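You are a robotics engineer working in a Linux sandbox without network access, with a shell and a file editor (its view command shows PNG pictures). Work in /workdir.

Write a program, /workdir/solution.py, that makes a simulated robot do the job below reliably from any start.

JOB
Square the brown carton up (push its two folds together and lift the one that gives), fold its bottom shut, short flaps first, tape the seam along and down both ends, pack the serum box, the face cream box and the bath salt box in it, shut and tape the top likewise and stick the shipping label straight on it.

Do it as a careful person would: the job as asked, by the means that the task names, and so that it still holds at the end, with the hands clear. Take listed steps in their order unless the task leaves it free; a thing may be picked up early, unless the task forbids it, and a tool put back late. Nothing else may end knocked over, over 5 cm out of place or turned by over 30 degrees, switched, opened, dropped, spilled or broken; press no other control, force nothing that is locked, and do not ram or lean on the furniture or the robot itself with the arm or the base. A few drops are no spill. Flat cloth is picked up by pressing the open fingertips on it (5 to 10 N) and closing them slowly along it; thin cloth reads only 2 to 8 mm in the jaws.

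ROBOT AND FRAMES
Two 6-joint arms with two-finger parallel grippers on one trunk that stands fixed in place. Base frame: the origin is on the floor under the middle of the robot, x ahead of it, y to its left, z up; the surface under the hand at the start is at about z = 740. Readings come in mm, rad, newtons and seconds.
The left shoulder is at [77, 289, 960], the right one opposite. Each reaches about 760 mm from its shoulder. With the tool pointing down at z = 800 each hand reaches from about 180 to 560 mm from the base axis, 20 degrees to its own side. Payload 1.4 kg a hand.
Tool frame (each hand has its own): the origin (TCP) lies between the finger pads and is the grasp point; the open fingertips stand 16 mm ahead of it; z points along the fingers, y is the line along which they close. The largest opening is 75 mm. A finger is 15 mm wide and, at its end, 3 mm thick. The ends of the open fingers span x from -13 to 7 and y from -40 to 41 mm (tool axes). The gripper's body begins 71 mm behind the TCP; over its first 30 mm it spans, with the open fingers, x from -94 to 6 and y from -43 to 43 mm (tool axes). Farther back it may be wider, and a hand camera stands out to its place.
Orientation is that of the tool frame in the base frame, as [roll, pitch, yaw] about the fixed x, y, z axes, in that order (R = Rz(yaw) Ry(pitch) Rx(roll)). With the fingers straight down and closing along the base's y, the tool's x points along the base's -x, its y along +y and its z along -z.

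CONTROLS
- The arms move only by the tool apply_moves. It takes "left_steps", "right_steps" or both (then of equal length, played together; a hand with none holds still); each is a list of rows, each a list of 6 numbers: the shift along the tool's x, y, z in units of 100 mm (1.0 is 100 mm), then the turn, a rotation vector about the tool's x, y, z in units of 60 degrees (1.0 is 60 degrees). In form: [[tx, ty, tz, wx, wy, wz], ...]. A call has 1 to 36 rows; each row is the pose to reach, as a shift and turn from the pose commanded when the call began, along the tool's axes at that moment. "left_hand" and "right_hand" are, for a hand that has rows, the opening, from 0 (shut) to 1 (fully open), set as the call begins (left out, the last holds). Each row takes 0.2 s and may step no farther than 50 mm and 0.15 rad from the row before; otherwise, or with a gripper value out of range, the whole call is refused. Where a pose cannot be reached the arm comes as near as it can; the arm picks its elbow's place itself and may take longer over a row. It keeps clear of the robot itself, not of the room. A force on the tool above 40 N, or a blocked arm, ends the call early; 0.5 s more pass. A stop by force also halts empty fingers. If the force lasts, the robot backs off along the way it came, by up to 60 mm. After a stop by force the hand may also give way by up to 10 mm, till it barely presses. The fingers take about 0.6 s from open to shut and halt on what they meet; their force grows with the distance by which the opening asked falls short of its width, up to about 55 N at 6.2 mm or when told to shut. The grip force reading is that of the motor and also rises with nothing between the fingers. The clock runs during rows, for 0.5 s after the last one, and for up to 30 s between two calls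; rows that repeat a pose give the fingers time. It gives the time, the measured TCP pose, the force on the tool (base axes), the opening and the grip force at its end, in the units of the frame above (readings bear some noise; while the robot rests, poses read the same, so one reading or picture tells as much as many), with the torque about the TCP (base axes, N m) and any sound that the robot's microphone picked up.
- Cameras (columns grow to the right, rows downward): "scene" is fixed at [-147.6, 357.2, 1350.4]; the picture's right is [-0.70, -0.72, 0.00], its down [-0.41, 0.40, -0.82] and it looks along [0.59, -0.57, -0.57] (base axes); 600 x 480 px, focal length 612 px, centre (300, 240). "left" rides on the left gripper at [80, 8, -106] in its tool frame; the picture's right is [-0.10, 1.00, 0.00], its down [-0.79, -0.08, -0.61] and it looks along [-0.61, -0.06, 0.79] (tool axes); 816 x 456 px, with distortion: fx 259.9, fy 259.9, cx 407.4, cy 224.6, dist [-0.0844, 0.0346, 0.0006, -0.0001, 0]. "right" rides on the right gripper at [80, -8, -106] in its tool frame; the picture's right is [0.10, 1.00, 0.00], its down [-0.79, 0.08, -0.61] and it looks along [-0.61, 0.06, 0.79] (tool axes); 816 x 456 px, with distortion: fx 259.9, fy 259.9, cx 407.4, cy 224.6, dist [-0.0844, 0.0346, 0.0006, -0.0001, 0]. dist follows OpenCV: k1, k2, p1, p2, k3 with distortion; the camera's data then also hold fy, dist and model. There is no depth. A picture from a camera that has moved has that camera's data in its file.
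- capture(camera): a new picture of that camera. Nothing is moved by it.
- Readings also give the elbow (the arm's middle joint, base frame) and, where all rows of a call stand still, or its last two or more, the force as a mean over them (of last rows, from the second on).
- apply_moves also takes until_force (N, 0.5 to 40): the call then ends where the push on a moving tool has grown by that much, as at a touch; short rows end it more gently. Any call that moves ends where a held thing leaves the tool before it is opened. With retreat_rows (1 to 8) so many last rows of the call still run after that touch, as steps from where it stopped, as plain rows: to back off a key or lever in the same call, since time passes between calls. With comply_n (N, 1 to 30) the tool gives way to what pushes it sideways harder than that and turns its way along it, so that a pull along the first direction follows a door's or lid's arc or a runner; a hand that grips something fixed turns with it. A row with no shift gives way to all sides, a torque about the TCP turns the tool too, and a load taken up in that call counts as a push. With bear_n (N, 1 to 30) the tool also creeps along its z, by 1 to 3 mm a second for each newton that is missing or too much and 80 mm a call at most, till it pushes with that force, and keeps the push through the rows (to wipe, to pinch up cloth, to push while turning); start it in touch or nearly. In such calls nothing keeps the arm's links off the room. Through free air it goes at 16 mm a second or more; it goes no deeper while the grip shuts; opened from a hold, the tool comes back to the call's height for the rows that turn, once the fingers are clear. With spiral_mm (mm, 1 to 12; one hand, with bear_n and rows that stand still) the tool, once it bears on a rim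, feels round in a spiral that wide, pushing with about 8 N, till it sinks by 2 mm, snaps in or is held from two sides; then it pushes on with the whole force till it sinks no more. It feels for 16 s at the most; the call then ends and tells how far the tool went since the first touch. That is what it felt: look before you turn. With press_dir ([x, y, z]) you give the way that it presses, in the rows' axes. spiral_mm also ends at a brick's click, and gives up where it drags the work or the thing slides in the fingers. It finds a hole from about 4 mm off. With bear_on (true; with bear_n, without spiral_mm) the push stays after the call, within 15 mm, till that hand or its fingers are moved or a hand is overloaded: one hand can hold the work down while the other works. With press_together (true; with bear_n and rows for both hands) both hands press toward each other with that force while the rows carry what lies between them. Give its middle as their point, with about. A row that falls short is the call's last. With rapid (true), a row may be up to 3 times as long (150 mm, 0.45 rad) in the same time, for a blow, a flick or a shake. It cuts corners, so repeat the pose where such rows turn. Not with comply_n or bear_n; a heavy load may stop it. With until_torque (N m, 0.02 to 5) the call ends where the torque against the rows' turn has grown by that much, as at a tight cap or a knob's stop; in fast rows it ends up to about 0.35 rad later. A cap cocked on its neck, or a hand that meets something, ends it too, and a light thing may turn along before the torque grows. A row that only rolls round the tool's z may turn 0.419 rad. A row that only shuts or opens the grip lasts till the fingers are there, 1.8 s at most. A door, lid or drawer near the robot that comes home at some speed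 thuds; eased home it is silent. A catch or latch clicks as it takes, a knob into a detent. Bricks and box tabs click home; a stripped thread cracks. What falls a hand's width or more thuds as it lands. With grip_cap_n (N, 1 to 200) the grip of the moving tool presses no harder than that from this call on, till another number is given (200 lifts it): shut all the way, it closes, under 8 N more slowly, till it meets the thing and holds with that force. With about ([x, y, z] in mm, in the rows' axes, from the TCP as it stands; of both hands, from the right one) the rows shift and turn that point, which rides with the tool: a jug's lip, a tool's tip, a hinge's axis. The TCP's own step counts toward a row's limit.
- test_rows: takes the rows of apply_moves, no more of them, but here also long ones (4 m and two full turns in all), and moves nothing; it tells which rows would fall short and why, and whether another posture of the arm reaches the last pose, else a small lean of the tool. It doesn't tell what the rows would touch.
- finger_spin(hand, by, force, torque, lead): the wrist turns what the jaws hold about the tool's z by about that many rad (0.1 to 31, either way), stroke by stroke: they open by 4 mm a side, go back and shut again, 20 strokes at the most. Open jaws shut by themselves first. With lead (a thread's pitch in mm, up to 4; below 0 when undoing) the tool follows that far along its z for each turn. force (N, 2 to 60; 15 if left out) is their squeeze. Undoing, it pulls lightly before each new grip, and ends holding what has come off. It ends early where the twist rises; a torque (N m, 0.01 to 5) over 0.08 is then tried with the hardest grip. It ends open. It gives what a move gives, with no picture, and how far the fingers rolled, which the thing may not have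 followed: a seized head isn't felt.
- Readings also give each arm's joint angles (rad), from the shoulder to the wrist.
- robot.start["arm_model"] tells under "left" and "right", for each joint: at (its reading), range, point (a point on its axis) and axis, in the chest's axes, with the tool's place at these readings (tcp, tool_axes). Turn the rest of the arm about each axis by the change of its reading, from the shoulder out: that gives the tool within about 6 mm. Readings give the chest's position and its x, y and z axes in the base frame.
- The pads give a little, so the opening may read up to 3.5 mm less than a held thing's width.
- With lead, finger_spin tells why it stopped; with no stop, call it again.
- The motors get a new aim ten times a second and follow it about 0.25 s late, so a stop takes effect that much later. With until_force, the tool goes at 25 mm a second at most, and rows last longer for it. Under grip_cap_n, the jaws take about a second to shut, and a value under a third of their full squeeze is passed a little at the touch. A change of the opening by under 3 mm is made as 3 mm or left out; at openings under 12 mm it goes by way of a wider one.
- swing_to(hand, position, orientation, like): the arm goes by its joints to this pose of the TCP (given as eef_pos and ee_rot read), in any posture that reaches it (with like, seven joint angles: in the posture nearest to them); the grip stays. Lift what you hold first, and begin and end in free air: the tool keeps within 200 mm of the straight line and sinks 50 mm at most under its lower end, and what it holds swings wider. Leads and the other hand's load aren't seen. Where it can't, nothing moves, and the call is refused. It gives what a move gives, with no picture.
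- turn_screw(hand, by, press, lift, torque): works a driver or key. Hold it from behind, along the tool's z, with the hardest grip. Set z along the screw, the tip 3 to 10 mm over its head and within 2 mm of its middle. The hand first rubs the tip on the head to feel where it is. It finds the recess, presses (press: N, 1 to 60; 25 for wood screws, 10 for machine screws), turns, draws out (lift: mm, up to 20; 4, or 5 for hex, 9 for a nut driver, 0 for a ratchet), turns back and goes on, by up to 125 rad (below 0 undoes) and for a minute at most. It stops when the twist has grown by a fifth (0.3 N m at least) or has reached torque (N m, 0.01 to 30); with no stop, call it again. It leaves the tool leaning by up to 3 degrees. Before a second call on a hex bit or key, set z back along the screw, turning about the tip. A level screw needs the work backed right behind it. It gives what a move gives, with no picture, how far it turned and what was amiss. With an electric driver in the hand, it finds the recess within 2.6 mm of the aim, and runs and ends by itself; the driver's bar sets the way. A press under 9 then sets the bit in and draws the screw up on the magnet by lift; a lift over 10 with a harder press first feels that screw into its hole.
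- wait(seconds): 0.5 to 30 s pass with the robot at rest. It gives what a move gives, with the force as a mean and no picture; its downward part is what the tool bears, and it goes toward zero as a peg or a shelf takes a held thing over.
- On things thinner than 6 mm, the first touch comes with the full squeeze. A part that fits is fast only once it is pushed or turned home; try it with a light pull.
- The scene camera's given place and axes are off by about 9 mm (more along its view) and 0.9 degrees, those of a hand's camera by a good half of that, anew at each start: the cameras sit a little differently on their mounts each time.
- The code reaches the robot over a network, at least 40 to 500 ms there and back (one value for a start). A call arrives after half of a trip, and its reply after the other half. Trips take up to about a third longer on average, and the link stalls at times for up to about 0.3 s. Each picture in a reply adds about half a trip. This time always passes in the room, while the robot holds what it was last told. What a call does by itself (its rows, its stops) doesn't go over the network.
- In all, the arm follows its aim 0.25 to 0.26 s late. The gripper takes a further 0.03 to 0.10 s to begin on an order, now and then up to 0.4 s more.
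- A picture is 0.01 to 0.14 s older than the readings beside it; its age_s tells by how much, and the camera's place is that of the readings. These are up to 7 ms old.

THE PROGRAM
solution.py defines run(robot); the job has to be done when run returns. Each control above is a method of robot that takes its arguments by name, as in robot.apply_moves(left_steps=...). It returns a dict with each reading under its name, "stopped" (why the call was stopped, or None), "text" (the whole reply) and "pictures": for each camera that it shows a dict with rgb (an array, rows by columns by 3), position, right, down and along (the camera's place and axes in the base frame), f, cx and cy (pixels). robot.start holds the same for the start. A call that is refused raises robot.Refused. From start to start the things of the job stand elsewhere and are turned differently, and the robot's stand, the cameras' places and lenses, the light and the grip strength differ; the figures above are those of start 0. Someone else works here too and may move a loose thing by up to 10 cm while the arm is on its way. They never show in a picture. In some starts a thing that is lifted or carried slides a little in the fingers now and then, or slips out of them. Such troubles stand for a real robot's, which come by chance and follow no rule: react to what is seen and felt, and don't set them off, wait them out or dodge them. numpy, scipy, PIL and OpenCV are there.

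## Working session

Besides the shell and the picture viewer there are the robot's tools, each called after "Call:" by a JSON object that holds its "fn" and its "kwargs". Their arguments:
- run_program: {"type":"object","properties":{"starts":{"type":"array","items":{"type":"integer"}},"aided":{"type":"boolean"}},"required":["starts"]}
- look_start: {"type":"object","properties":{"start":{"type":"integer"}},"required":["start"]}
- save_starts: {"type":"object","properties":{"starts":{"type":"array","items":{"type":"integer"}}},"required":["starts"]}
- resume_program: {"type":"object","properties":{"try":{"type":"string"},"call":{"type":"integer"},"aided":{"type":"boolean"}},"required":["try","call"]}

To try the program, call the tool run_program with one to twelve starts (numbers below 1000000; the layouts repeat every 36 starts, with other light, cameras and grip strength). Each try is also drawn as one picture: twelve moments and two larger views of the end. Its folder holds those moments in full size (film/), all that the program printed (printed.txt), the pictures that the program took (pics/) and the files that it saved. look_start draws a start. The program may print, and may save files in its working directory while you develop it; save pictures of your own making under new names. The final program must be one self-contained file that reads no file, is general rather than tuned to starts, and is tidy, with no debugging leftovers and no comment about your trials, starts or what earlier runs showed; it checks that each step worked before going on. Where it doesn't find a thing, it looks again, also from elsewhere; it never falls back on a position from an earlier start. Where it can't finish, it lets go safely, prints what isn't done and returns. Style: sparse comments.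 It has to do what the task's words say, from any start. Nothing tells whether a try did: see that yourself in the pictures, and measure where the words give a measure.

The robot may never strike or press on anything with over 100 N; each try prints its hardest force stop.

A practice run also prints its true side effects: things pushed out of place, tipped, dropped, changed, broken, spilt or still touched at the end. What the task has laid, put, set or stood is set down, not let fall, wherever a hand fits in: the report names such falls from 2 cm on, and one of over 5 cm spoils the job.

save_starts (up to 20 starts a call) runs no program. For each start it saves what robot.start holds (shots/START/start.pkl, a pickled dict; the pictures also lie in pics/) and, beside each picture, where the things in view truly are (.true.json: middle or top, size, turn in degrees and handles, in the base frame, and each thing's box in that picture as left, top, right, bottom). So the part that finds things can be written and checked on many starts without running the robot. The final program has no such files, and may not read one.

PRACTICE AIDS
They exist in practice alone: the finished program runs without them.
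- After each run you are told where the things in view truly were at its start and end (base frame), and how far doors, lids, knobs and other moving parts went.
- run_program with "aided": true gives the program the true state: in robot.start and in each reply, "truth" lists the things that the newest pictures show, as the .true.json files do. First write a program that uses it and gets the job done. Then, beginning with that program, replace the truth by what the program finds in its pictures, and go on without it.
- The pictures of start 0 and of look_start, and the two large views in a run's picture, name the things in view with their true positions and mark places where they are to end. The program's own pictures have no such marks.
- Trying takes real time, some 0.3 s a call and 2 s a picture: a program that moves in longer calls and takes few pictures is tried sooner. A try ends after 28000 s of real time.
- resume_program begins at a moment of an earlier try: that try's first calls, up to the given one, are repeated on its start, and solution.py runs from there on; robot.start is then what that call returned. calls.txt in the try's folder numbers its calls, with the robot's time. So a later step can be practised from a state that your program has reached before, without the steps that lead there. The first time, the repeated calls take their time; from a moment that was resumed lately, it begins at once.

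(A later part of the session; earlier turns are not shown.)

View /workdir/w/a.png

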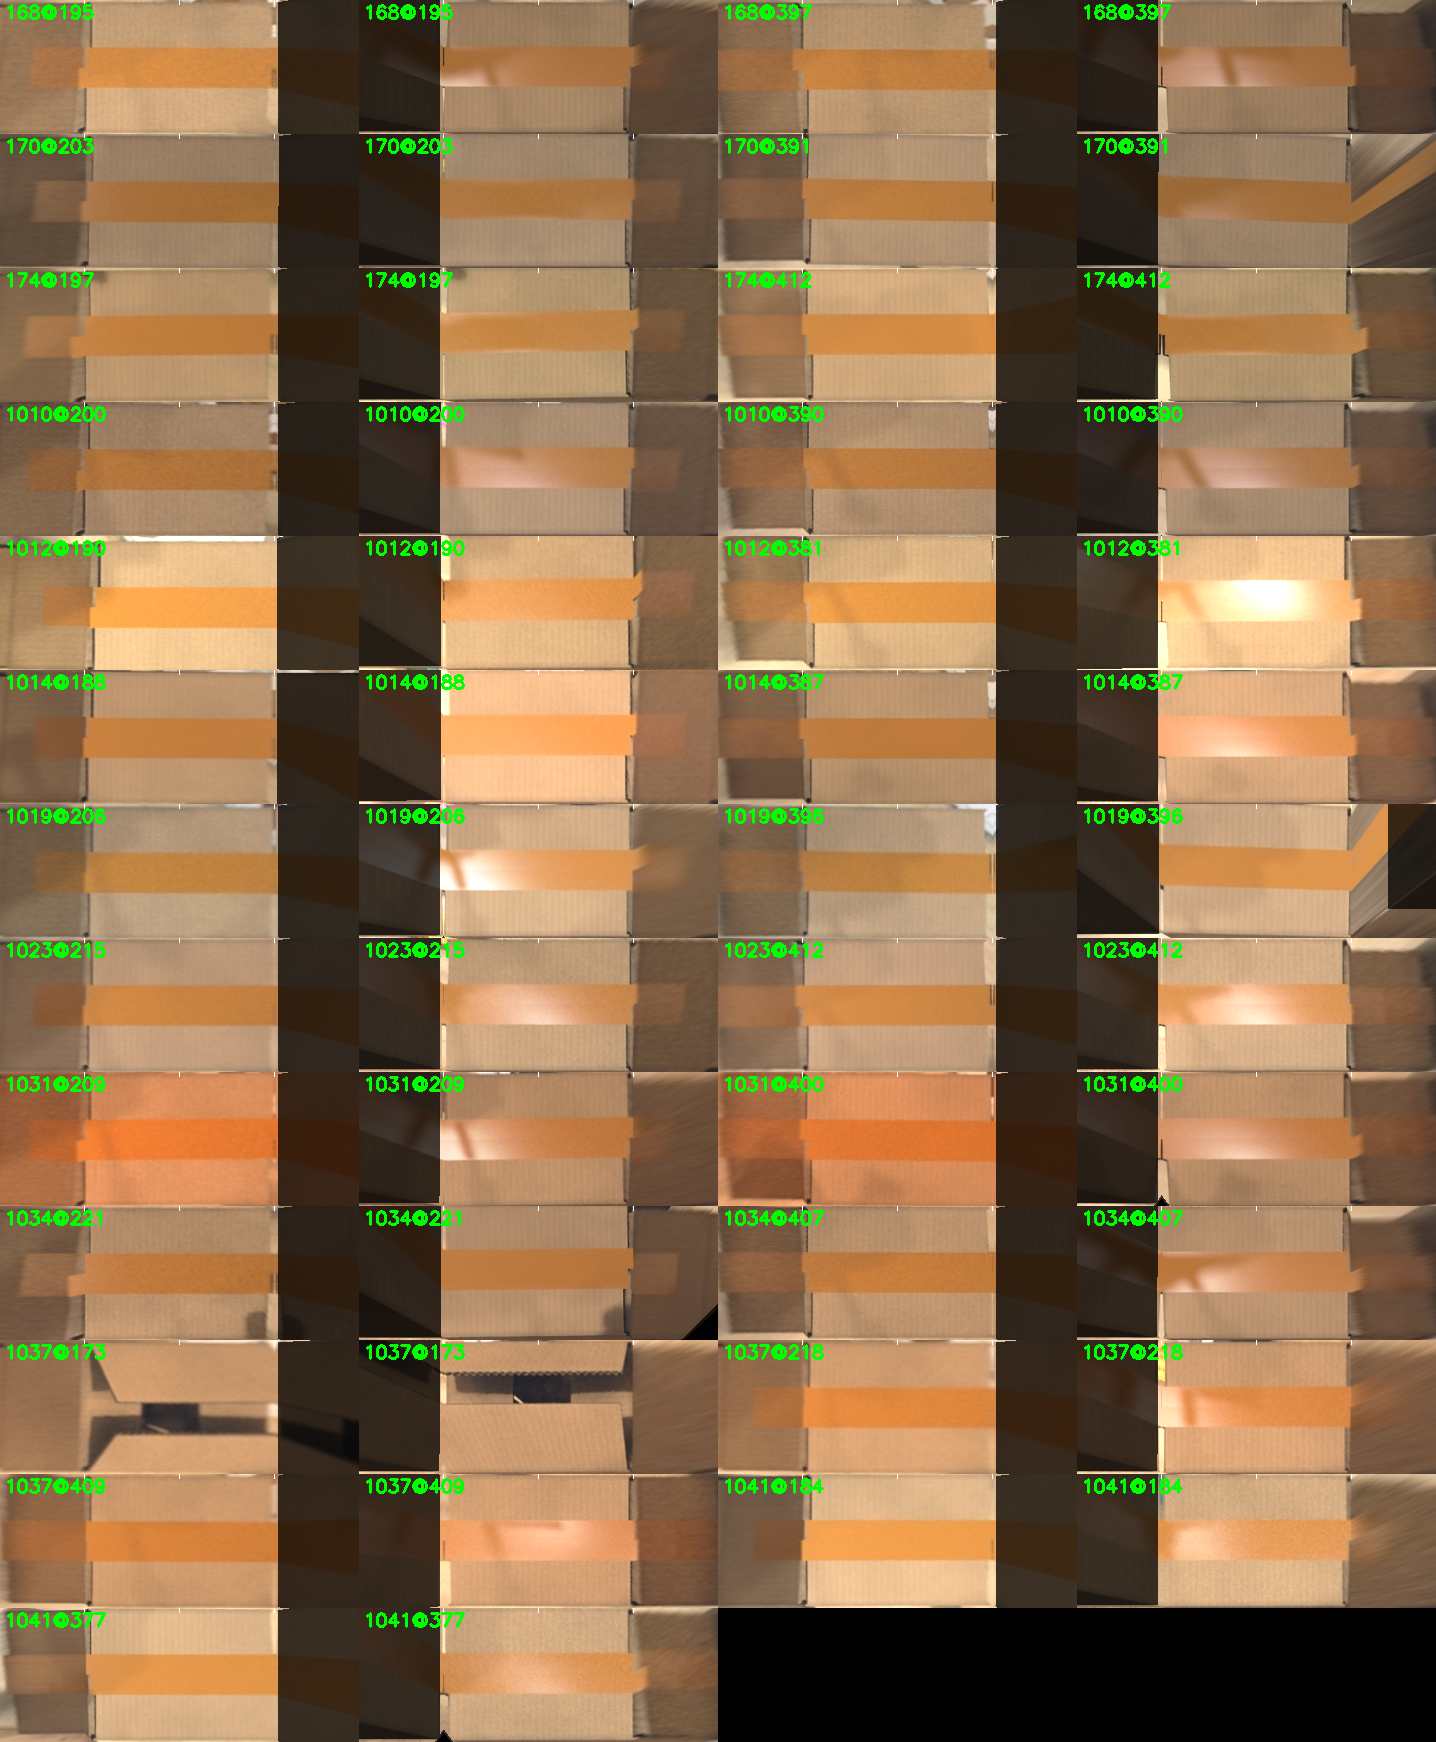

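```bash
cd /workdir; sed -n 205,250p runs/113_start168/log.txt | cut -c1-230; echo; sed -n 172,186p runs/113_start1010/log.txt | cut -c1-230; echo; sed -n 80,100p runs/113_start1037/log.txt | cut -c1-230
```

```text
[345] confirm [-4, 7, 0] 0.87 22 true [-1, 0, 1]
[347] t=784.6 flap held | l p=[348,-237,903] e=[1,-1,1]/0 W=[-1,1,0] o=2.9 | r p=[302,-381,980] e=[2,-1,0]/0 W=[0,0,0] o=0.0
[349] t=795.3 creased | l p=[399,-189,848] e=[-3,0,-1]/1 W=[1,-1,-7] o=2.5 | r p=[302,-380,980] e=[2,0,0]/0 W=[0,0,0] o=0.0
    way left l:reac1.3,trun16.2,othe4.2,room5.1
    way right r:reac1.7,trun12.3,othe1.4,room5.7
[356] t=804.1 track Carton [478, -256, -49, -2, 90, 91, 46, 47] err [-1, -4, 0, 0, 0, 1, 0, 1] 0.55 166 1
[356] t=804.1 real=1878 cpu=108    ===== taping its top
[358] spot gun 50 [331, -641, 21] err [1, -1, 0] [0.71, 36.0, 0.44]
[360] t=815.6 gun gripped | l p=[298,380,980] e=[-2,0,0]/0 W=[0,0,0] o=0.0 | r p=[284,-677,762] e=[-1,-1,0]/0 W=[0,0,0] o=22.0
    way left l:reac1.4,trun11.2,arm4.9,gun4.0,room4.1
    way left l:reac0.6,trun16.2,slop1.1,arm0.8,gun1.2,room2.3
[363] confirm [1, 5, 0] 0.73 54 true [1, 4, 0]
[364] t=824.5 halfway | l p=[420,-190,874] e=[-3,1,-1]/1 W=[0,0,-7] o=74.9 | r p=[286,-674,842] e=[1,2,0]/1 W=[0,0,0] o=22.0
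[365] t=825.8 held | l p=[420,-189,856] e=[-3,2,-3]/1 W=[2,-3,-13] o=41.4 | r p=[286,-674,842] e=[1,2,0]/1 W=[0,0,0] o=22.0
[367] HELD lateral above [4, 5] seen [3, 3] 0.53 35 true [3, 3]
    straddle 0.4
[369]  roller 155 1 -74 beta 86 skew 0 0 F [0, 0, 1]
[370] heard: rip roller 121 4 -65 beta 86 skew 0 0 F [-5, 0, 0]
[371] heard: rip, snap, rip roller 122 4 -37 beta 85 skew 0 0 F [-5, 0, 0]
      truly [0, 3, 0] rim [843.0, 843.0] gun ([6, 0, 30], 91, [786.0, 1105.0])
[374] heard: rip, rip roller 103 8 25 beta 85 skew 0 -1 F [0, 0, -1]
[375] heard: rip roller 66 10 23 beta 83 skew 0 -1 F [-1, 0, -8]
    LIMIT l q3 0.19 6/19 go:296 lay_tape:245 act:288
[379] t=853.2 beside | l p=[492,-168,857] e=[-1,1,-2]/1 W=[0,-1,-11] o=0.0 | r p=[537,-305,1066] e=[8,-5,11]/5 W=[-1,1,-9] o=22.0
[380] heard: rip roller 19 4 23 beta 75 skew 0 -1 F [-1, 0, -8]
[381] heard: rip roller -22 0 22 beta 66 skew 0 -1 F [-1, 0, -8]
[382] heard: rip roller -63 -1 21 beta 53 skew 0 -1 F [-1, 0, -8]
[383] heard: rip, rip roller -140 2 -13 beta 37 skew 0 0 F [0, 0, 0]
[384] heard: rip roller -133 5 -39 beta 37 skew 0 0 F [6, 0, -1]
   # 385  heard: snap, rip
[385] heard: snap, rip roller -133 0 -79 beta 37 skew 0 0 F [4, -1, 0]
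   # 386  heard: snap
[386] heard: snap roller -179 2 25 beta 60 skew 0 0 F [0, 0, 0]
[393] spot gun 50 [340, -635, 21] err [2, -3, 0] [0.7, 33.0, 0.42]
    way left l:reac1.3,trun16.2,othe3.9,room4.9
    way right r:reac2.1,trun16.2,othe5.9,room3.4
[397] t=892.4 track Sealed [478, -254, -49, 0, 90, 90, 90, 90] err [0, -2, 0, 2, 0, -1, 0, 0] 0.67 128 1
[397] TAPE [1.0, 1.0, 1.0]
[397] t=892.4 real=2158 cpu=111    ===== sticking the label on
    way left l:reac1.5,trun1.2,room4.2,thin6.2
    way right r:reac1.6,trun16.2,room4.3,slop2.8,othe1.4
[399] spot label 50 [491, 124, 1] err [-2, 2, 0] [0.86, 18.0, 1.0]
[401] t=903.5 label pinched | l p=[439,116,828] e=[4,-3,11]/2 W=[0,0,-3] o=0.4 | r p=[298,-379,980] e=[-2,1,0]/0 W=[0,0,0] o=0.0
[405] t=914.8 label down | l p=[470,-191,866] e=[-1,-2,1]/1 W=[0,1,0] o=0.4 | r p=[297,-379,980] e=[-3,1,0]/1 W=[0,0,0] o=0.0
[409] t=923.8 label free | l p=[429,-141,882] e=[0,0,-3]/1 W=[0,0,0] o=14.4 | r p=[528,-261,859] e=[-2,1,-2]/0 W=[0,0,-7] o=0.0
    way left l:reac1.7,trun12.9,othe1.3,room4.3

[288] spot serum box 50 [337, 16, 2] err [-2, -1, 0] [0.98, 18.0, 0.91]
[290] t=637.3 grip | l p=[299,378,979] e=[-1,-2,-1]/0 W=[0,0,1] o=0.0 | r p=[313,15,774] e=[-1,0,-1]/0 W=[0,0,1] o=37.4
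[294] t=645.2 down | l p=[298,379,978] e=[-2,-1,-2]/1 W=[0,0,1] o=0.0 | r p=[465,-253,818] e=[-5,-1,-5]/1 W=[0,0,0] o=37.4
    way left l:reac1.8,trun10.8,othe1.9,room5.7
    way right r:reac1.7,trun2.6,othe1.9,room4.8
[300] t=656.0 track Carton [490, -232, -45, -2, -13, -15, -13, -14] err [2, -1, 0, 0, 1, -4, -1, -2] 0.59 157 1
[300] t=656.0 real=1557 cpu=107    ===== folding its top shut
    pair 96 l:reac1.0,trun8.1,flap1.4,room1.9 r:reac0.7,trun16.2,flap0.8,room2.4
    LIMIT r q3 0.19 27/27 travel:366 <lambda>:61 approach_carton:154
[303] confirm [-1, 1, 0] 0.45 125 true [-2, 1, 0]
[304] t=668.0 partly | l p=[390,-179,824] e=[-3,1,2]/1 W=[-1,1,-4] o=75.1 | r p=[540,-333,829] e=[3,-2,-1]/1 W=[1,-1,-2] o=75.1
[305] t=669.2 in | l p=[393,-181,819] e=[3,-3,5]/1 W=[0,0,-3] o=75.1 | r p=[541,-334,820] e=[2,1,3]/1 W=[0,0,-3] o=75.1
   # 306 stopped in row 1 (left hand): the held thing left the tool; the commanded pose is now the measured one
[309] t=674.6 pinched | l p=[390,-178,818] e=[0,-1,4]/0 W=[1,-1,-3] o=15.7 | r p=[542,-334,815] e=[2,0,-2]/1 W=[0,0,-1] o=17.1
    way left l:reac1.7,trun16.2,othe4.5,room5.7

[145] t=334.2 gun gripped | l p=[298,376,980] e=[-2,-4,0]/0 W=[0,0,0] o=0.0 | r p=[278,-712,761] e=[1,2,-1]/0 W=[-1,0,1] o=21.8
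    way left l:reac1.3,trun10.8,arm5.0,gun4.0,room5.6
    way left l:reac1.2,trun16.2,slop1.7,arm2.1,gun1.2,room3.6
[148] confirm [0, 3, 0] 0.64 55 true [0, 1, 0]
[149] t=342.9 halfway | l p=[391,-175,950] e=[-3,1,0]/1 W=[1,-1,-8] o=74.8 | r p=[280,-714,841] e=[3,0,-1]/0 W=[-1,0,0] o=21.8
[150] t=344.3 held | l p=[391,-175,931] e=[-3,1,-2]/0 W=[2,-2,-12] o=41.5 | r p=[280,-714,841] e=[3,0,-1]/0 W=[-1,0,0] o=21.8
[152] HELD lateral above [2, 1] seen [4, 5] 0.5 35 true [0, 1]
    straddle -4.8
[154]  roller 163 7 -71 beta 84 skew 0 0 F [0, -1, 0]
[155]  roller 129 6 -65 beta 85 skew 0 0 F [-5, 0, 0]
[156]  roller 130 7 -36 beta 85 skew 0 0 F [-5, 1, 0]
      truly [1, -7, 0] rim [917.0, 917.0] gun ([-1, 2, 27], 92, [868.0, 1187.0])
[159]  roller 108 9 18 beta 85 skew 0 0 F [0, 0, 0]
[160]  roller 53 4 11 beta 88 skew -1 1 F [-1, 0, -8]
    RETRY the tape does not take
breaking off: the tape does not take
    way left l:reac3.3,trun8.2,othe2.4,room5.5
    way right r:reac1.8,trun16.2,othe2.8,room5.2
[173] t=386.3 track Sealed [452, -239, -44, 0, 90, 90, 90, 90] err [1, -1, 0, -1, -6, -5, 37, 36] 0.54 148 1
[173] TAPE [0.05, 0.0, 0.0]
[175] spot gun 50 [336, -682, 18] err [2, -2, 1] [0.72, 37.0, 0.42]
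```

```bash
cd /workdir; cat lib/g_pack.py; cat lib/i_label.py
```

```text
from f_turn import *


# ---------------------------------------------------------------- the boxes

# Each box's turn and its way down as (height over the floor, across the carton, lean). The short flaps need both ends free.
PACKED = {"bath salt box": (180, [(198, 8, 20), (143, 16, 24), (93, 28, 26), (22, 39, 26), (0, 41, 26)]),
          "face cream box": (180, [(198, -5, 12), (143, -12, 6), (93, -19, 0), (45, -22, -4), (20, -22, -6), (2, -22, -6), (-3, -19, -4)]),
          "serum box": (-90, [(198, -5, 0), (143, -5, 0), (93, -5, 0), (63, -5, 0), (41, -7, 0)])}
FLOOR = TABLE + 7


def box_grasps(size, tilts, offsets):
    """Tool poses round the box's middle, closing across its width."""
    grid = grid_of((0, 90, 180, 270) if size[0] == size[1] else (0, 180), tilts, offsets)
    turn, tilt, offset = grid.T
    return pose(R=rot(Z, turn)) @ pose(np.outer(offset, X) + (size[2] / 2 - 3) * Z, rot(Y, tilt) @ frame(-Z, X)), grid


def shifting_grasps(size):
    return box_grasps(size, (0, 15, 30, 45), (0,) if size[0] < 80 else (-15, 0, 15))


def box_balls(size):
    r = min(size[1], size[2]) / 2
    return np.array([[x, y, 0, r * 1.15] for x in np.linspace(-1, 1, 3) * (size[0] / 2 - r) for y in (r - size[1] / 2, size[1] / 2 - r)])


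def box_at(name, p):
    return placed(p, TABLE + SIZES[name][2] / 2)


def gape(name, spare=22):
    return min(SIZES[name][1] + spare, 75)


class Packer(Turner):
    def pick_ways(self, hand, name, places, G, boxes):
        T = (box_at(name, places)[..., None, :, :] @ G).reshape(-1, 4, 4)
        w = Ways(self.arms[hand], np.stack([T @ pose([0, 0, -55]), T], 1), gape(name), len(T))
        return w.clear("room", boxes, 10)

    def packing(self, name, c):
        """Grasps of a box and, for each, the right hand's best way down into the carton."""
        size, (turn, way) = SIZES[name], PACKED[name]
        G, grid = box_grasps(size, (-5, 0, 5, 10, 15), (12, 22) if turn < 0 else (-10, -5, 0))
        keys = []
        for height, across, lean in way:
            R = rot(c.u, lean) @ rot(Z, c.yaw + turn)
            keys.append(pose(np.r_[c.point(0, across)[:2], FLOOR + height + np.abs(R[2]) @ size / 2], R))
        w = Ways(self.right, np.array(keys)[None] @ (pose(R=rot(Z, -grid[:, 0])) @ G)[:, None], gape(name, 9))
        w.bonus = -0.01 * np.abs(grid[w.index, 1:]).sum(1)
        w.clear("carton", c.parts(), 10)
        return G[w.index], w

    def pack_plan(self, name):
        G, into = self.packing(name, self.carton)
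        w = self.pick_ways("right", name, self.places[name], G, self.around(name))
        w.margins["into"] = 1.3 + 2 * (into.score()[w.index] - into.score().max())
        w.prune()
        trace('pack', name, w, (into, w.index[0]))  #D
        return w.margin(), G[w.index[0]], into.T[w.index[0]]

    def spots(self, name, zones, *but):
        """Free places for a box outside the zones, their gaps, and how well the right hand can pack it from there."""
        size = SIZES[name]
        P = grid_of(np.arange(self.edge + 40, 560, 25), np.arange(-90, self.leftmost + 130, 25), range(0, 90 if size[0] == size[1] else 180, 30))
        balls = moved_balls(box_at(name, P), box_balls(size))
        gap = np.minimum(clearance(balls, self.around(name, *but)[1:]), clearance(balls, zones) + 18)
        P, gap = P[gap > min(18, gap.max() - 1)], gap[gap > min(18, gap.max() - 1)]
        upright = self.carton or Carton(self.stands[ON_BOTTOM], ON_BOTTOM, **dict.fromkeys("LRFB", -12))
        G, into = self.packing(name, upright)
        G = G[into.score() > into.score().max() - 0.15][:10]
        return P, gap, self.pick_ways("right", name, P, G, self.room(name, "flat carton", *but) + upright.bulk()).by_group(len(P), len(G))

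    def restow(self, name, zones, urge):
        """Moves a box to a spot outside the zones; urge is how much it counts that the right hand can pack it from there."""
        size, now, boxes = SIZES[name], self.places[name], self.around(name)
        P, gap, later = self.spots(name, zones)
        worth = urge * (later > 0.7) * np.minimum(later, 1.2) + np.minimum(gap, 40) / 100 - np.linalg.norm((P - now)[:, :2], axis=1) / 1000
        order = np.argsort(-worth)[:60]
        P, worth = np.r_[P[order], P[order] + 180 * Z], np.tile(worth[order], 2)
        (G, grid), plans = shifting_grasps(size), []
        for hand in HANDS:
            up = self.pick_ways(hand, name, now, G, boxes)
            up.bonus = -np.abs(grid[up.index]) @ [0, 0.004, 0.005]
            up.prune(8)
            down = self.pick_ways(hand, name, P, G[up.index], boxes)
            i, j = np.divmod(down.index, len(up.index))
            down.margins["pick"], down.bonus = up.margin(j), up.bonus[j] + worth[i]
            i, j = divmod(down.prune().index[0], len(up.index))
            plans.append((down.score()[0] - 9 * (down.margin() < 0), down, G[up.index[j]], P[i]))
        _, down, grasp, spot = max(plans, key=lambda plan: plan[0])
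        if down.margins["pick"][0] < 0.1:
            self.nudge(name)
            raise Moved(f"the {name} had to be slid")
        hand, (above, T) = down.arm.hand, down.best()
        trace('restow', name, hand, spot)  #D
        self.pick(hand, name, grasp)
        self.travel(self.around(), **{hand: shifted(T, 45 * Z)})
        self.let_go(hand, name, [above, shifted(T, 14 * Z), T], 22)
        self.places[name] = spot

    def nudge(self, name):
        """Slides a box that the fingers cannot get round to where they can, under the fingertips."""
        now, size, boxes = self.places[name], SIZES[name], self.around(name)
        steps, G = np.concatenate([far * heading(np.arange(0, 360, 20)) for far in (30, 50, 70)]), shifting_grasps(size)[0]
        P = now + np.linspace(0, 1, 5)[:, None] * steps[now[0] + steps[:, 0] > min(self.edge + 50, now[0]), None]
        gaps = clearance(moved_balls(box_at(name, P), box_balls(size)), boxes[1:] + TRUNK)
        later = np.max([self.pick_ways(h, name, P[:, -1], G, boxes).by_group(len(P), len(G)) for h in HANDS], 0)
        worth = 30 * np.minimum(later, 1.1) + np.minimum(gaps[:, -1], 55) + 4 * np.minimum(gaps.min(1), 10) - np.linalg.norm(P[:, -1] - now, axis=1) / 8
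        path = P[worth.argmax(), ::2]
        tops = path * [1, 1, 0] + (TABLE + size[2]) * Z
        w = max((touch_ways(arm, [tops], [outline(name, p) for p in path], boxes) for arm in self.arms.values()), key=lambda w: w.score()[0])
        hand, T = w.arm.hand, w.best()
        trace('nudge', name, now, path[-1])  #D
        self.reach(hand, shifted(T[0], 45 * Z), 0)
        pull = 2 * unit(tops[-1] - tops[0])
        self.go(mm=10, rows=3, hold=1, **{hand: [T[0], (T[0], -4 * Z), *((K, pull - 4 * Z) for K in T[1:])]})
        self.show('nudged')  #D
        self.places[name] = path[-1]
        self.go(rows=2, **{hand: [self.arms[hand].at, shifted(T[-1], 45 * Z)]})
        self.locate(name)

    def pick(self, hand, name, grasp):
        arm, size, at = self.arms[hand], SIZES[name], lambda: box_at(name, self.places[name]) @ grasp
        self.approach(name, lambda: self.reach(hand, at() @ pose([0, 0, -55]), gape(name)), [hand], 16)
        T, D = at(), inv(grasp)
        self.go(mm=20, **{hand: [T @ pose([0, 0, -40]), T]})
        width = self.grip(hand, 12, 6)
        self.show('grip')  #D
        if abs(width - size[1] + 1) > 6:
            raise Failed(f"the {name} is not in the hand")
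        arm.hold(moved_balls(D, box_balls(size)), 1.0, D[:3, 3])
        arm.width, self.carried = size[1], (arm, name, T, self.places.pop(name))
        self.go(mm=25, **{hand: shifted(T, 50 * Z)})

    def let_go(self, hand, name, path, spare):
        arm = self.arms[hand]
        self.go(mm=16, **{hand: list(path[1:-1])})
        self.go(mm=8, hold=1, **{hand: (path[-1], -2 * Z)})
        self.show('down')  #D
        if arm.at[2, 3] > path[-1][2, 3] + 16:
            self.go(mm=22, **{hand: list(path[-2::-1])})
            raise Failed(f"the {name} does not go down")
        arm.release()
        self.carried = None
        self.ungrip(hand, gape(name, spare), 3, **{hand: path[-1]})
        self.go(mm=22, **{hand: list(path[-2::-1])})

    def box_check(self, name):
        """After a mishap with a box: puts it back, or finds it if it has left the hand."""
        if self.carried:
            (arm, _, T, place), self.carried = self.carried, None
            if arm.opening > SIZES[name][1] - 8:
                self.go(**{arm.hand: shifted(arm.at, np.clip(self.carton.rim + 135 - arm.at[2, 3], 0, 200) * Z if self.over_carton(arm) else 0)})
                self.travel(self.around(), **{arm.hand: shifted(T, 45 * Z)})
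                self.let_go(arm.hand, name, [T @ pose([0, 0, -55]), shifted(T, 14 * Z), T], 22)
                self.places[name] = place
                return
            arm.release()
            if self.over_carton(arm):
                return
            self.places[name] = np.r_[arm.at[:2, 3], place[2]]
        if name in self.places:
            self.locate(name)

    def over_carton(self, arm):
        c = self.carton
        return c and (np.abs((arm.at[:3, 3] - c.point(0, 0)) @ np.c_[c.u, c.v]) < [105, 70]).all()

    def clear_away(self, zones, *but):
        blocks = lambda name: clearance(moved_balls(box_at(name, self.places[name]), box_balls(SIZES[name])), zones) < -4
        for name in sorted(SIZES.keys() & self.places.keys() - {*but}, key=lambda name: -self.places[name][1]):
            self.persist(lambda: self.restow(name, zones, 0.8), lambda: (self.carried or blocks(name)) and self.box_check(name),
                         lambda: name in self.places and not blocks(name))

    def hand_over(self, name):
        """Brings a box to where the right hand can pack it; other boxes make room if need be."""
        if self.spots(name, [])[2].max() < 0.75:
            P, _, later = self.spots(name, [], *SIZES)
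            self.clear_away([box([*P[later.argmax(), :2], TABLE], np.eye(3), [75, 75, 80])], name)
        self.restow(name, [], 3.0)

    def pack(self, name):
        def act():
            self.open_wide("BF")
            self.open_wide("LR")
            self.centre()
            if self.pack_plan(name)[0] < 0.55:
                self.hand_over(name)
            margin, grasp, path = self.pack_plan(name)
            if margin < 0:
                raise Failed(f"the hand cannot get at the {name}")
            self.pick("right", name, grasp)
            self.travel(self.around(), right=path[0])
            self.let_go("right", name, path, 9)

        def review():
            self.box_check(name)
            self.track()

        self.persist(act, review, lambda: name not in self.places, 5)
from h_square import *


# ---------------------------------------------------------------- the label

# The fingers' way as (ahead, up): off the feeder from the label's free end, and down onto the flap from the carton's middle.
PEEL = np.array([(0, 1), (-10, 21), (-40, 51), (-100, 71)], float)
LAY = np.array([(-42, 97), (-42, 60), (-52, 37), (-57, 22), (-85, 18), (-120, 42)], float)
LABEL_BESIDE = 37.0
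LABEL_GRASPS = grid_of((22, 16), (-45, -30, -15, 0, 15, 30, 45), (1, -1))


class Labeller(Squarer):
    def label_poses(self, start, way, keys):
        pitch, twist, flip = LABEL_GRASPS.T
        side = np.cross(Z, way)
        R = frame(rot(side, pitch) @ way, flip[:, None] * side) @ rot(Y, twist)
        return pose(start + keys[:, :1] * way + keys[:, 1:] * Z, R[:, None])

    def peel_poses(self):
        p = self.places["label"]
        T = self.label_poses(put(placed(p), [-59, 0, 76]), heading(p[2]), PEEL)
        return np.concatenate([T[:, :1] @ pose([0, 0, -50]), T], 1)

    def press_ways(self, arm, points):
        return touch_ways(arm, [points], self.carton.bulk()[:1] * len(points), self.room(), 0.7)

    def lay_label(self):
        """Peels the label off its feeder and lays it along the far flap; the right hand holds its far end down while the left lets go."""
        c = self.carton
        lay = self.label_poses(c.point(0, LABEL_BESIDE), c.u, LAY)
        w = Ways(self.left, np.concatenate([self.peel_poses(), lay], 1), 26)
        w.bonus = np.abs(LABEL_GRASPS[w.index]) @ [0.03, -0.008, 0]
        w.clear("room", TOP + c.bulk(), 12, slice(5)).clear("things", self.things("label"), 12, slice(5)).best()
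        lay, peel = lay[w.index[0]], lambda: self.peel_poses()[w.index[0]]
        hold = self.press_ways(self.right, c.point(36, LABEL_BESIDE, 2)[None])
        beside = self.left.reckoned(self.left.solve(lay[3])[0], 14.0)
        hold.margins["other"] = (ball_gap(self.right.reckoned(self.right.solve(hold.T[:, 0])[0], 0.0), beside) - 30) / 25
        (press,) = hold.prune().best()
        if not self.peeled:
            self.approach("label", lambda: self.reach("left", peel()[0], 26), ["left"], 16)
            self.go(mm=12, hold=1, left=[peel()[0], peel()[1]])
            self.grip("left", 200, 3)
            self.show('label pinched')  #D
            self.go(mm=8, left=list(peel()[2:]))
            self.go(left=shifted(self.left.goal, 50 * Z))
        self.left.hold(np.array([[x, 0, z, 30.0] for x in (-20, 20) for z in (50, 100)]))
        try:
            self.reach("left", lay[0])
            self.go(mm=8, hold=1, left=list(lay[1:4]))
            self.show('label down')  #D
        finally:
            self.left.release()
        self.travel(self.around(), dict(right=0), right=shifted(press, 40 * Z))
        self.go(mm=10, rows=3, right=[press, (press, -8 * Z)])
        self.go(grips=dict(left=14), hold=2)
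        self.go(mm=8, left=list(lay[4:]))
        self.show('label free')  #D
        self.go(rows=2, right=[press, shifted(press, 40 * Z)])

    def find_label(self):
        """The label's place on the carton, if it lies there."""
        c, shape = self.carton, label_shape(ON_BOTTOM - TABLE + 2, 0.0)
        views = self.sight(corners(*c.bulk()[0], 0), rise=70)
        plain = [v.filtered("plain") for v in views]
        p, score = search(plain, shape, np.r_[c.point(0, LABEL_BESIDE)[:2], c.yaw], 70, 45, 1)[0]
        p, share, _ = fit(plain, shape.model, p, shape.spread)
        trace('label on carton', (p[:2] - c.centre) @ np.c_[c.u, c.v][:2], p[2] - c.yaw, share, score)  #D
        self.label_place = p if share > 0.3 and score > 0.75 else None

    def press_label(self):
        points = put(placed(self.label_place, ON_BOTTOM + 2), [[x, 0, 0] for x in (42, 0, -42)])
        w = max((self.press_ways(arm, points) for arm in self.arms.values()), key=lambda w: w.score()[0])
        hand, keys = w.arm.hand, w.best()
        self.reach(hand, shifted(keys[0], 30 * Z), 0)
        for T in keys:
            self.go(mm=12, rows=2, **{hand: [shifted(T, 18 * Z), T, (T, -7 * Z), (T, -7 * Z), T, shifted(T, 18 * Z)]})

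    def label(self):
        def review():
            self.find_label()
            if self.label_place is None:
                self.track()
                # A label that is neither on the carton nor on the feeder still sticks to the fingers.
                self.peeled = not self.spot("label", self.sight(corners(*outline("label", self.places["label"]), 40), ["right"]), 130)

        self.label_place, self.peeled = None, False
        self.persist(self.lay_label, review, lambda: self.label_place is not None, 3)
        self.persist(self.press_label, self.find_label)
```

```bash
cd /workdir; cat lib/c_flaps.py; sed -n 1,60p lib/b3_find.py
```

```text
from b5_look import *


# ---------------------------------------------------------------- the flaps

FOLDER = dict(L="left", B="left", R="right", F="right")
LONG_ANGLES = np.array([20.0, 45, 65, 84])
SPREAD_ANGLES, SPREAD_PUSH = np.array([-14.0, -32, -32, -10]), np.array([3.0, 4, 4, 0])
CREASING_PUSH = 8.0
SHORT_ANGLES, SHORT_PUSH = np.array([0.0, 25, 50, 75, 100, 128]), np.array([0, 3.2, 3.5, 3.9, 4.2, 3.8, 3.5])


class Folder(Finder):
    @property
    def stand(self):
        return self.stands[self.carton.rim]

    def flap_ways(self, hand, name, place, bends=()):
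        """Ways to pinch a flap, take the carton to a place by it and there bend it through some angles."""
        c, angles = self.carton, (self.carton.angle[name], *bends)
        goal = c.at(np.r_[place, min(c.shear, 0) if bends else c.shear, c.state[4:]])
        grid = grid_of(range(-75, 76, 25) if name in "FB" else (-25, 0, 25), (52,), range(-60, 61, 15), (1, -1))
        if c.angle["L"] > 70:
            grid = np.r_[grid, grid_of((-101,), (56,), (-90, -70, -50), (1, -1))]
        T = [c.flap_grasp(name, angles[0], *grid.T)] + [goal.flap_grasp(name, a, *grid.T) for a in angles]
        off = [shifted(K @ pose([0, 0, -28]), 42 * state.flap_axes(name, a)[0]) for K, state, a in ((T[0], c, angles[0]), (T[-1], goal, angles[-1]))]
        w = Ways(self.arms[hand], np.stack([off[0], *T, off[1]], 1), 34)
        w.bonus -= 0.005 * (np.abs(grid[:, 0]) + np.abs(grid[:, 2]))[w.index]
        return w.clear("carton", c.parts(name), 12, [0, 1]).clear("flap", [c.flap(name)], 12, [1], PALM).clear("room", self.room(), 25)

    def pinch(self, hands):
        if not all([1 < self.grip(hand, 35, 3) < 8 for hand in hands]):
            raise Failed("the flap is not in the hand")

    def lead_flaps(self, paths):
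        near = {h: paths[h][0] if h in paths else resting_pose(h) for h in HANDS}
        self.approach_carton(lambda: self.travel(self.around(), dict.fromkeys(paths, 36), **near), list(paths))
        self.go(mm=15, **{h: T[1] for h, T in paths.items()})
        self.pinch(paths)
        self.go(mm=10, rad=0.06, hold=1, **{h: [shifted(T[1], 4 * Z), shifted(T[2], 4 * Z), *T[2:-1]] for h, T in paths.items()})
        self.show('led')  #D
        self.carton.state = np.r_[self.stand, self.carton.state[3:]]
        self.go(hold=2, grips=dict.fromkeys(paths, 30), options=dict(grip_cap_n=200))
        self.go(mm=22, **{h: T[-1] for h, T in paths.items()})

    def shift(self):
        """Slides the standing carton to its place by one of its long flaps."""
        w = max((self.flap_ways(h, k, self.stand) for h in HANDS for k in "FB"), key=lambda w: w.score()[0])
        self.lead_flaps({w.arm.hand: w.best()})

    def centre(self, margin=lambda c: 1.0, far=48):
        """Shifts the carton back to its stand if it has strayed far, or to where the arms have little margin."""
        def fine():
            off = strayed(self.carton.state, self.stand) + 1.5 * abs(self.carton.yaw - self.stand[2])
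            return off < 14 or off < far and margin(self.carton) > 0.25

        self.persist(self.shift, self.track, fine, 3, lambda: margin(self.carton) > 0)

    def reach_flaps(self, grips, goals):
        goals = {FOLDER[k]: T for k, T in goals.items()}
        self.approach_carton(lambda: self.travel(self.around(), grips, **goals), HANDS)

    def spread_long(self):
        """Both hands bend the long flaps outward, so that the short ones pass between them."""
        ways = lambda: [self.flap_ways(FOLDER[k], k, self.stand, (-17, -35, -35, -12)) for k in "BF"]
        self.centre(lambda c: min(w.margin() for w in ways()), 110)
        self.lead_flaps(dict(zip(HANDS, best_pair(*ways(), (0, 1, 2)))))
        self.carton.angle.update(F=-12.0, B=-12.0)
        self.carton.state = np.r_[self.stand, min(self.carton.shear, 5), self.carton.state[4:]]

    def finger_ways(self, c):
        """Ways for a finger of the left hand to come down inside its short flap and push it outward."""
        angles = np.r_[[np.clip(c.angle["L"], 0, 12) + 10] * 2, SPREAD_ANGLES]
        d, n = c.flap_axes("L", angles)
        T = fingertip_paths(c.hinge("L")[0] + 60 * d - 2 * n, -n, facing=-0.5 - angles[0] / 150)
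        T[:, 0, :3, 3] += 36 * Z + 5 * c.u
        w = Ways(self.left, T)
        w.bonus -= w.T[:, 0, 2, 2]
        return w.slope([c.flap("L", angles[3])], [3], 0.2).clear("carton", c.parts("L"), 15).clear("room", self.room(), 25)

    def spread_short(self):
        """The right hand bends a short flap outward while the left pushes the other, so that a hand fits into the carton."""
        ways = lambda c: [self.finger_ways(c), self.flap_ways("right", "R", c.state[:3], tuple(SPREAD_ANGLES))]
        self.centre(lambda c: min(w.margin() for w in ways(c)))
        c = self.carton
        L, R = best_pair(*ways(c), (0, 1, 2))
        self.reach_flaps(dict(left=0, right=36), dict(L=L[0], R=R[0]))
        self.go(mm=15, left=L[1], right=R[1])
        self.pinch(["right"])
        push = np.outer(SPREAD_PUSH, c.u)
        self.go(mm=10, rad=0.06, rows=2, left=list(zip(L[2:], -push)), right=list(zip(R[3:-1], push)))
        self.show('spread')  #D
        c.angle.update(L=-11.0, R=-11.0)
        self.ungrip("right", 30, 2)
        self.go(mm=22, left=L[0], right=R[-1])

    def short_ways(self, c):
        grid = grid_of((-12, 0, 12, 24, 36), (-8, 0, 8, 16), (-12, -6, 0, 6, 12), (-14, 0, 14), (-34, -24))
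        first, final, pitch, twist, aside = grid.T
        ways = []
        for name in "LR":
            at, out, _ = c.hinge(name)
            d, n = c.flap_axes(name, np.r_[min(c.angle[name], 0), SHORT_ANGLES[1:]])
            lean = first[:, None] + (final - first)[:, None] * SHORT_ANGLES / SHORT_ANGLES[-1]
            R = rot(Z, twist)[:, None] @ rot(np.cross(Z, out), lean) @ rot(out, pitch)[:, None] @ frame(-Z, -c.across)
            outward = np.sign(R[0, 0, :, 1] @ out)
            tips = np.tile(at + 55 * d + 3.5 * n, (len(grid), 1, 1))
            tips[:, -1] = at - 15 * out - 38 * Z - 29 * outward * R[:, -1, :, 1]
            w = Ways(self.arms[FOLDER[name]], pose(tips + aside[:, None, None] * c.across - R @ (TIP - 39 * outward * Y), R), 75)
            w.bonus -= 0.01 * (np.abs(twist) + np.abs(final) + 2 * np.maximum(-first, 0))[w.index]
            ways.append(w.clear("flaps", [c.flap(k, -12) for k in "FB"], 14).clear("room", self.room(), 25, [0, -1]))
        return ways

    def fold_short(self):
        """Each open hand bends a short flap in with its inner finger, then pinches it toward its wall."""
        c = self.carton
        paths = {k: np.insert(T, -1, blend(T[-2], T[-1], 0.6), 0) for k, T in zip("LR", best_pair(*self.short_ways(c), (-3, -2)))}
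        normals = {k: c.flap_axes(k, np.r_[SHORT_ANGLES, SHORT_ANGLES[-1]])[1] for k in paths}
        keys = {FOLDER[k]: list(zip(T, -SHORT_PUSH[:, None] * normals[k])) for k, T in paths.items()}
        self.reach_flaps(dict.fromkeys(HANDS, 75), {k: shifted(T[0], 22 * normals[k][0]) for k, T in paths.items()})
        self.go(mm=12, **{h: k[:-1] for h, k in keys.items()})
        self.show('partly')  #D
        c.angle.update(L=52.0, R=52.0)
        # In a skewed carton the flaps catch on the long walls.
        if max((arm.at - arm.goal)[2, 3] for arm in self.arms.values()) < 21:
            self.go(mm=12, **{h: [k[-1], (k[-1][0], -2 * Z)] for h, k in keys.items()})
            self.show('in')  #D
            self.go(grips=dict.fromkeys(HANDS, 17), hold=5, options=dict(grip_cap_n=200))
            self.show('pinched')  #D
            c.angle.update({k: 91.0 if self.arms[FOLDER[k]].opening < 28 else 72.0 for k in paths})
            with contextlib.suppress(Stopped):
                self.go(grips=dict.fromkeys(HANDS, 75), hold=2)
        self.go(**{FOLDER[k]: [T[-3], shifted(T[1], 40 * Z)] for k, T in paths.items()})

    def long_ways(self, c, name):
        """The left hand takes a long flap by its near end and rolls it in."""
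        tilt, flip = grid_of((4, 8, 12, 16, 22, 30), (1, -1)).T
        angles = np.r_[c.angle[name], np.maximum(LONG_ANGLES, c.angle[name] + 2)]
        T = np.stack([c.flap_grasp(name, a, -103, 61, tilt - 90, flip) for a in angles], 1)
        w = Ways(self.left, np.concatenate([T[:, :1] @ pose([0, 0, -50]), T], 1), 4)
        w.margins["reach"] = w.margins["reach"] + 0.7
        return w.clear("flap", [c.flap("F" if name == "B" else "B")], 20).clear("room", self.room(), 25).pressing(-CREASING_PUSH * Z, slice(2, None))

    def fold_long(self, name):
        """Creases a long flap; the hand bears down on it, so that the carton neither slides nor tips."""
        c = self.carton
        near, *T = self.long_ways(c, name).best()
        self.approach_carton(lambda: self.reach("left", near, 36), ["left"])
        self.go(mm=15, left=T[0])
        self.grip("left", 45, 3)
        self.show('flap held')  #D
        self.go(mm=12, rad=0.1, left=[(T[0], -6 * Z)] + [(K, self.left.bearable(K, -CREASING_PUSH * Z)) for K in T[1:]])
        self.call("wait", seconds=5)
        self.show('creased')  #D
        self.go(mm=12, left=[(T[-2], -5 * Z), (T[-3], -2 * Z)])
        c.angle[name] = 44.0
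        self.ungrip("left", 24, 1, left=T[-3])
        self.go(mm=20, left=T[-3] @ pose([0, 0, -50]))

    def folded(self, names, least):
        return min(self.carton.angle[k] for k in names) > least

    def open_wide(self, names):
        act = self.spread_long if names == "BF" else self.spread_short
        self.persist(act, self.track, lambda: max(self.carton.angle[k] for k in names) < -3, 3,
                     lambda: max(self.carton.angle[k] for k in names) < 4)

    def fold_flaps(self):
        def short():
            self.open_wide("BF")
            self.centre(lambda c: min(w.margin() for w in self.short_ways(c)))
            self.fold_short()

        def long(name):
            self.centre(lambda c: self.long_ways(c, name).margin())
            self.fold_long(name)

        self.persist(short, self.track, lambda: self.folded("LR", 80))
        for name in "BF":
            self.persist(lambda: long(name), self.track, lambda: self.folded(name, 40), 3, lambda: self.folded(name, 33))
from b2_cam import *


# ---------------------------------------------------------------- finding things

TINTS = dict(teal=(-0.72, 0.2), pink=(0.16, 0.33), yellow=(-0.04, -0.47), white=(-0.15, 0.22), red=(0.69, 0.2))


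def placed(p, z=TABLE):
    p = np.asarray(p, float)
    return pose(p[..., :3] * [1, 1, 0] + z * Z, rot(Z, p[..., 2]))


def loop(points):
    return np.stack([points, np.roll(points, 1, 0)], 1)


def rectangle(x0, x1, y0, y1, z):
    return loop(np.array([[x0, y0, z], [x1, y0, z], [x1, y1, z], [x0, y1, z]], float))


def circle(x, y, z, radius):
    return loop([x, y, z] + radius / 0.987 * heading(np.arange(0, 360, 22.5)))


def block(x0, x1, y0, y1, z0, z1):
    """The edges and the solid of a cuboid."""
    top, foot = rectangle(x0, x1, y0, y1, z1), rectangle(x0, x1, y0, y1, z0)
    low, high = np.array([x0, y0, z0]), np.array([x1, y1, z1])
    return np.r_[top, np.stack([top[:, 0], foot[:, 0]], 1), foot], box((low + high) / 2, np.eye(3), (high - low) / 2 - 0.5)


def patch(tint, weight, xs, ys, z):
    return [(tint, weight / len(xs) / len(ys), x, y, z) for x in xs for y in ys]


def carried(T, edges, solids):
    return put(T, edges), [(T @ S, half) for S, half in solids]


class Shape:
    """A rigid thing on the table: its edges, its solids and its coloured patches. Its state is (x, y, yaw)."""

    spread = np.array([30.0, 30, 20])

    def __init__(self, edges, solids=(), patches=(), period=360, look=None):
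        self.edges, self.solids, self.patches, self.period, self.look = np.array(edges, float), solids, patches, period, look

    def model(self, p):
        return carried(placed(p), self.edges, self.solids)


def pieces(edges, counts=None):
    """Edges cut into pieces: their middles, their half vectors, and how many each edge gave."""
    way = edges[:, 1] - edges[:, 0]
    counts = np.ceil(np.linalg.norm(way, axis=1) / 22).astype(int) if counts is None else counts
    edge = np.repeat(np.arange(len(edges)), counts)
    at = (np.arange(len(edge)) - (np.cumsum(counts) - counts)[edge] + 0.5) / counts[edge]
    return edges[edge, 0] + at[:, None] * way[edge], (way / counts[:, None] / 2)[edge], counts
```

```bash
cd /workdir; grep -n "SIZES =" -B2 -A40 lib/b3_find.py | head -90
```

```text
138-
139-
140:SIZES = {"serum box": np.array([110.0, 38, 38]), "bath salt box": np.array([85.0, 50, 32]), "face cream box": np.array([56.0, 56, 41])}
141-
142-
143-def box_shape(name, tint):
144-    a, b, h = SIZES[name] * [0.5, 0.5, 1]
145-    edges, solid = block(-a, a, -b, b, 0, h)
146-    patches = patch(tint, 1, np.linspace(6 - a, a - 6, 6), np.linspace(6 - b, b - 6, 4), h)
147-    patches += patch(tint, -0.5, [-a - 22, a + 22], [-b, 0, b], h) + patch(tint, -0.5, [-a, 0, a], [-b - 22, b + 22], h)
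148-    return Shape(edges, [solid], patches, 90 if a == b else 180, "tint")
149-
150-
151-def flat_shape():
152-    edges = [[[260, -50, 12], [260, 50, 12]], [[-110, -50, 5], [-110, 50, 5]]]
153-    for s in (-1, 1):
154-        edges += [[[44, 126 * s, 12], [256, 126 * s, 12]], [[-106, 122 * s, 5], [36, 122 * s, 11]], [[43, 55 * s, 12], [43, 124 * s, 12]],
155-                  [[37, 55 * s, 11], [37, 120 * s, 11]], [[257, 55 * s, 12], [257, 124 * s, 12]], [[-107, 55 * s, 5], [-107, 120 * s, 5]]]
156-    return Shape(edges)
157-
158-
159-def gun_shape():
160-    edges, solid = block(-152, -32.5, -28.5, -6, 12.5, 45.5)
161-    patches = patch("red", 0.6, [18, 37, 56], [-11, 8, 27], 52) + patch("red", 0.6, range(-145, -35, 15), [-25, -9], 29)
162-    return Shape(np.r_[circle(37.3, 7.8, 52, 37), circle(37.3, 7.8, 52, 54), edges], [solid],
163-                 patches + patch("red", -0.5, range(-145, -35, 15), [-45, 11], 29), 360, "tint")
164-
165-
166-def label_shape(z=75, dark=0.3):
167-    """Its x points from the free end into the dark feeder."""
168-    patches = patch("white", 1 - dark, range(-50, 51, 20), [-33, -11, 11, 33], z) + patch("dark", dark, range(-15, 16, 15), [-48, 48], z)
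169-    return Shape(rectangle(-57, 57, -38, 38, z), [], patches, 180, "plain")
170-
171-
172-SHAPES = {"flat carton": flat_shape(), "gun": gun_shape(), "label": label_shape(), "serum box": box_shape("serum box", "teal"),
173-          "bath salt box": box_shape("bath salt box", "yellow"), "face cream box": box_shape("face cream box", "pink")}
174-
175-SURVEY = np.radians([[-18, 8, 90, 77, 88, -18], [48, -7, 147, 45, 145, -54], [15, 44, 69, 69, 125, -108], [19, 2, 125, 33, 59, -100],
176-                     [-53, 3, 141, 49, 27, 103], [5, 43, 74, 64, 55, 109], [27, -7, 155, -26, 88, 99], [3, 14, 80, 64, 91, 3],
177-                     [28, 17, 79, 73, 96, 28]])
178-OUTLINES = {"flat carton": ([75, 0, 6], [185, 126, 6]), "gun": ([0, 0, 28], [155, 65, 28]), "label": ([14, 0, 38], [74, 60, 38]),
179-            **{name: (size * Z / 2, size / 2) for name, size in SIZES.items()}}
180-
```

```bash
cd /workdir; ls runs/113_start1010/ runs/113_start1010/pics | head -100 | tr '\n' ' '; grep -n "label on carton" runs/113_*/log.txt runs/107_*/log.txt | cut -c1-140
```

```text
runs/113_start1010/: calls.txt film film.png log.txt log102_confirm.pkl log112_track.pkl log115_confirm.pkl log128_track.pkl log130_confirm.pkl log141_track.pkl log144_confirm.pkl log155_track.pkl log157_spot.pkl log162_confirm.pkl log166_held.pkl log196_spot.pkl log200_tape.pkl log200_track.pkl log203_confirm.pkl log210_track.pkl log212_confirm.pkl log223_track.pkl log227_confirm.pkl log237_track.pkl log240_confirm.pkl log249_track.pkl log251_spot.pkl log263_track.pkl log265_spot.pkl log275_spot.pkl log286_track.pkl log288_spot.pkl log28_survey.pkl log300_track.pkl log303_confirm.pkl log30_spot.pkl log317_track.pkl log319_confirm.pkl log331_track.pkl log334_confirm.pkl log345_track.pkl log347_spot.pkl log352_confirm.pkl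 log356_held.pkl log386_spot.pkl log390_tape.pkl log390_track.pkl log392_spot.pkl log39_spot.pkl log413_spot.pkl log41_spot.pkl log422_spot.pkl log53_spot.pkl log60_spot.pkl log63_spot.pkl log66_spot.pkl log85_track.pkl log87_confirm.pkl log98_track.pkl pics printed.txt solution.py state0.pkl state102.pkl state112.pkl state115.pkl state128.pkl state130.pkl state141.pkl state144.pkl state155.pkl state157.pkl state162.pkl state166.pkl state196.pkl state200.pkl state203.pkl state210.pkl state212.pkl state223.pkl state227.pkl state237.pkl state240.pkl state249.pkl state251.pkl state263.pkl state265.pkl state275.pkl state28.pkl state286.pkl state288.pkl state30.pkl state300.pkl state303.pkl state317.pkl state319.pkl state331.pkl state334.pkl state345.pkl runs/113_start1010/log.txt:244:    label on carton [0.9, 39.6] -1.3 0.8 1.2
runs/113_start1012/log.txt:247:    label on carton [1.1, 42.1] -1.1 0.5 1.2
runs/113_start1014/log.txt:248:    label on carton [3.1, 42.3] -1.2 0.7 1.2
runs/113_start1019/log.txt:245:    label on carton [4.3, 40.7] 1.5 0.4 1.1
runs/113_start1023/log.txt:260:    label on carton [1.6, 39.4] -0.1 0.8 1.3
runs/113_start1031/log.txt:254:    label on carton [4.2, 45.1] -0.5 0.5 1.2
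runs/113_start1034/log.txt:255:    label on carton [0.2, 44.2] 4.4 0.4 1.2
runs/113_start1037/log.txt:265:    label on carton [0.9, 38.0] -0.9 0.7 1.2
runs/113_start1041/log.txt:236:    label on carton [1.8, 36.5] -1.7 0.6 1.3
runs/113_start168/log.txt:252:    label on carton [0.5, 43.3] -1.2 0.6 1.2
runs/113_start170/log.txt:248:    label on carton [1.3, 38.3] 0.8 0.5 1.2
runs/113_start174/log.txt:258:    label on carton [-1.0, 43.6] -1.9 0.6 1.2
runs/107_start40/log.txt:253:    label on carton [1.7, 40.6] -0.9 0.5 1.2
runs/107_start48/log.txt:262:    label on carton [7.9, 40.6] -1.2 0.5 1.2
runs/107_start49/log.txt:240:    label on carton [1.8, 39.8] -0.6 0.6 1.3
runs/107_start50/log.txt:285:    label on carton [1.3, 39.8] -0.4 0.6 1.2
runs/107_start52/log.txt:247:    label on carton [1.7, 38.3] -1.3 0.8 1.3
runs/107_start53/log.txt:254:    label on carton [3.7, 39.2] -0.8 0.8 1.3
runs/107_start54/log.txt:246:    label on carton [0.5, 41.6] -0.8 0.8 1.3
runs/107_start55/log.txt:255:    label on carton [0.1, 39.0] -0.8 0.7 1.2
runs/107_start57/log.txt:238:    label on carton [2.8, 41.2] -1.2 0.7 1.3
runs/107_start58/log.txt:246:    label on carton [-2.3, 37.5] -1.0 0.8 1.3
runs/107_start65/log.txt:251:    label on carton [5.1, 37.4] -0.4 0.7 1.2
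runs/107_start76/log.txt:243:    label on carton [2.3, 38.2] -1.6 0.6 1.2
```

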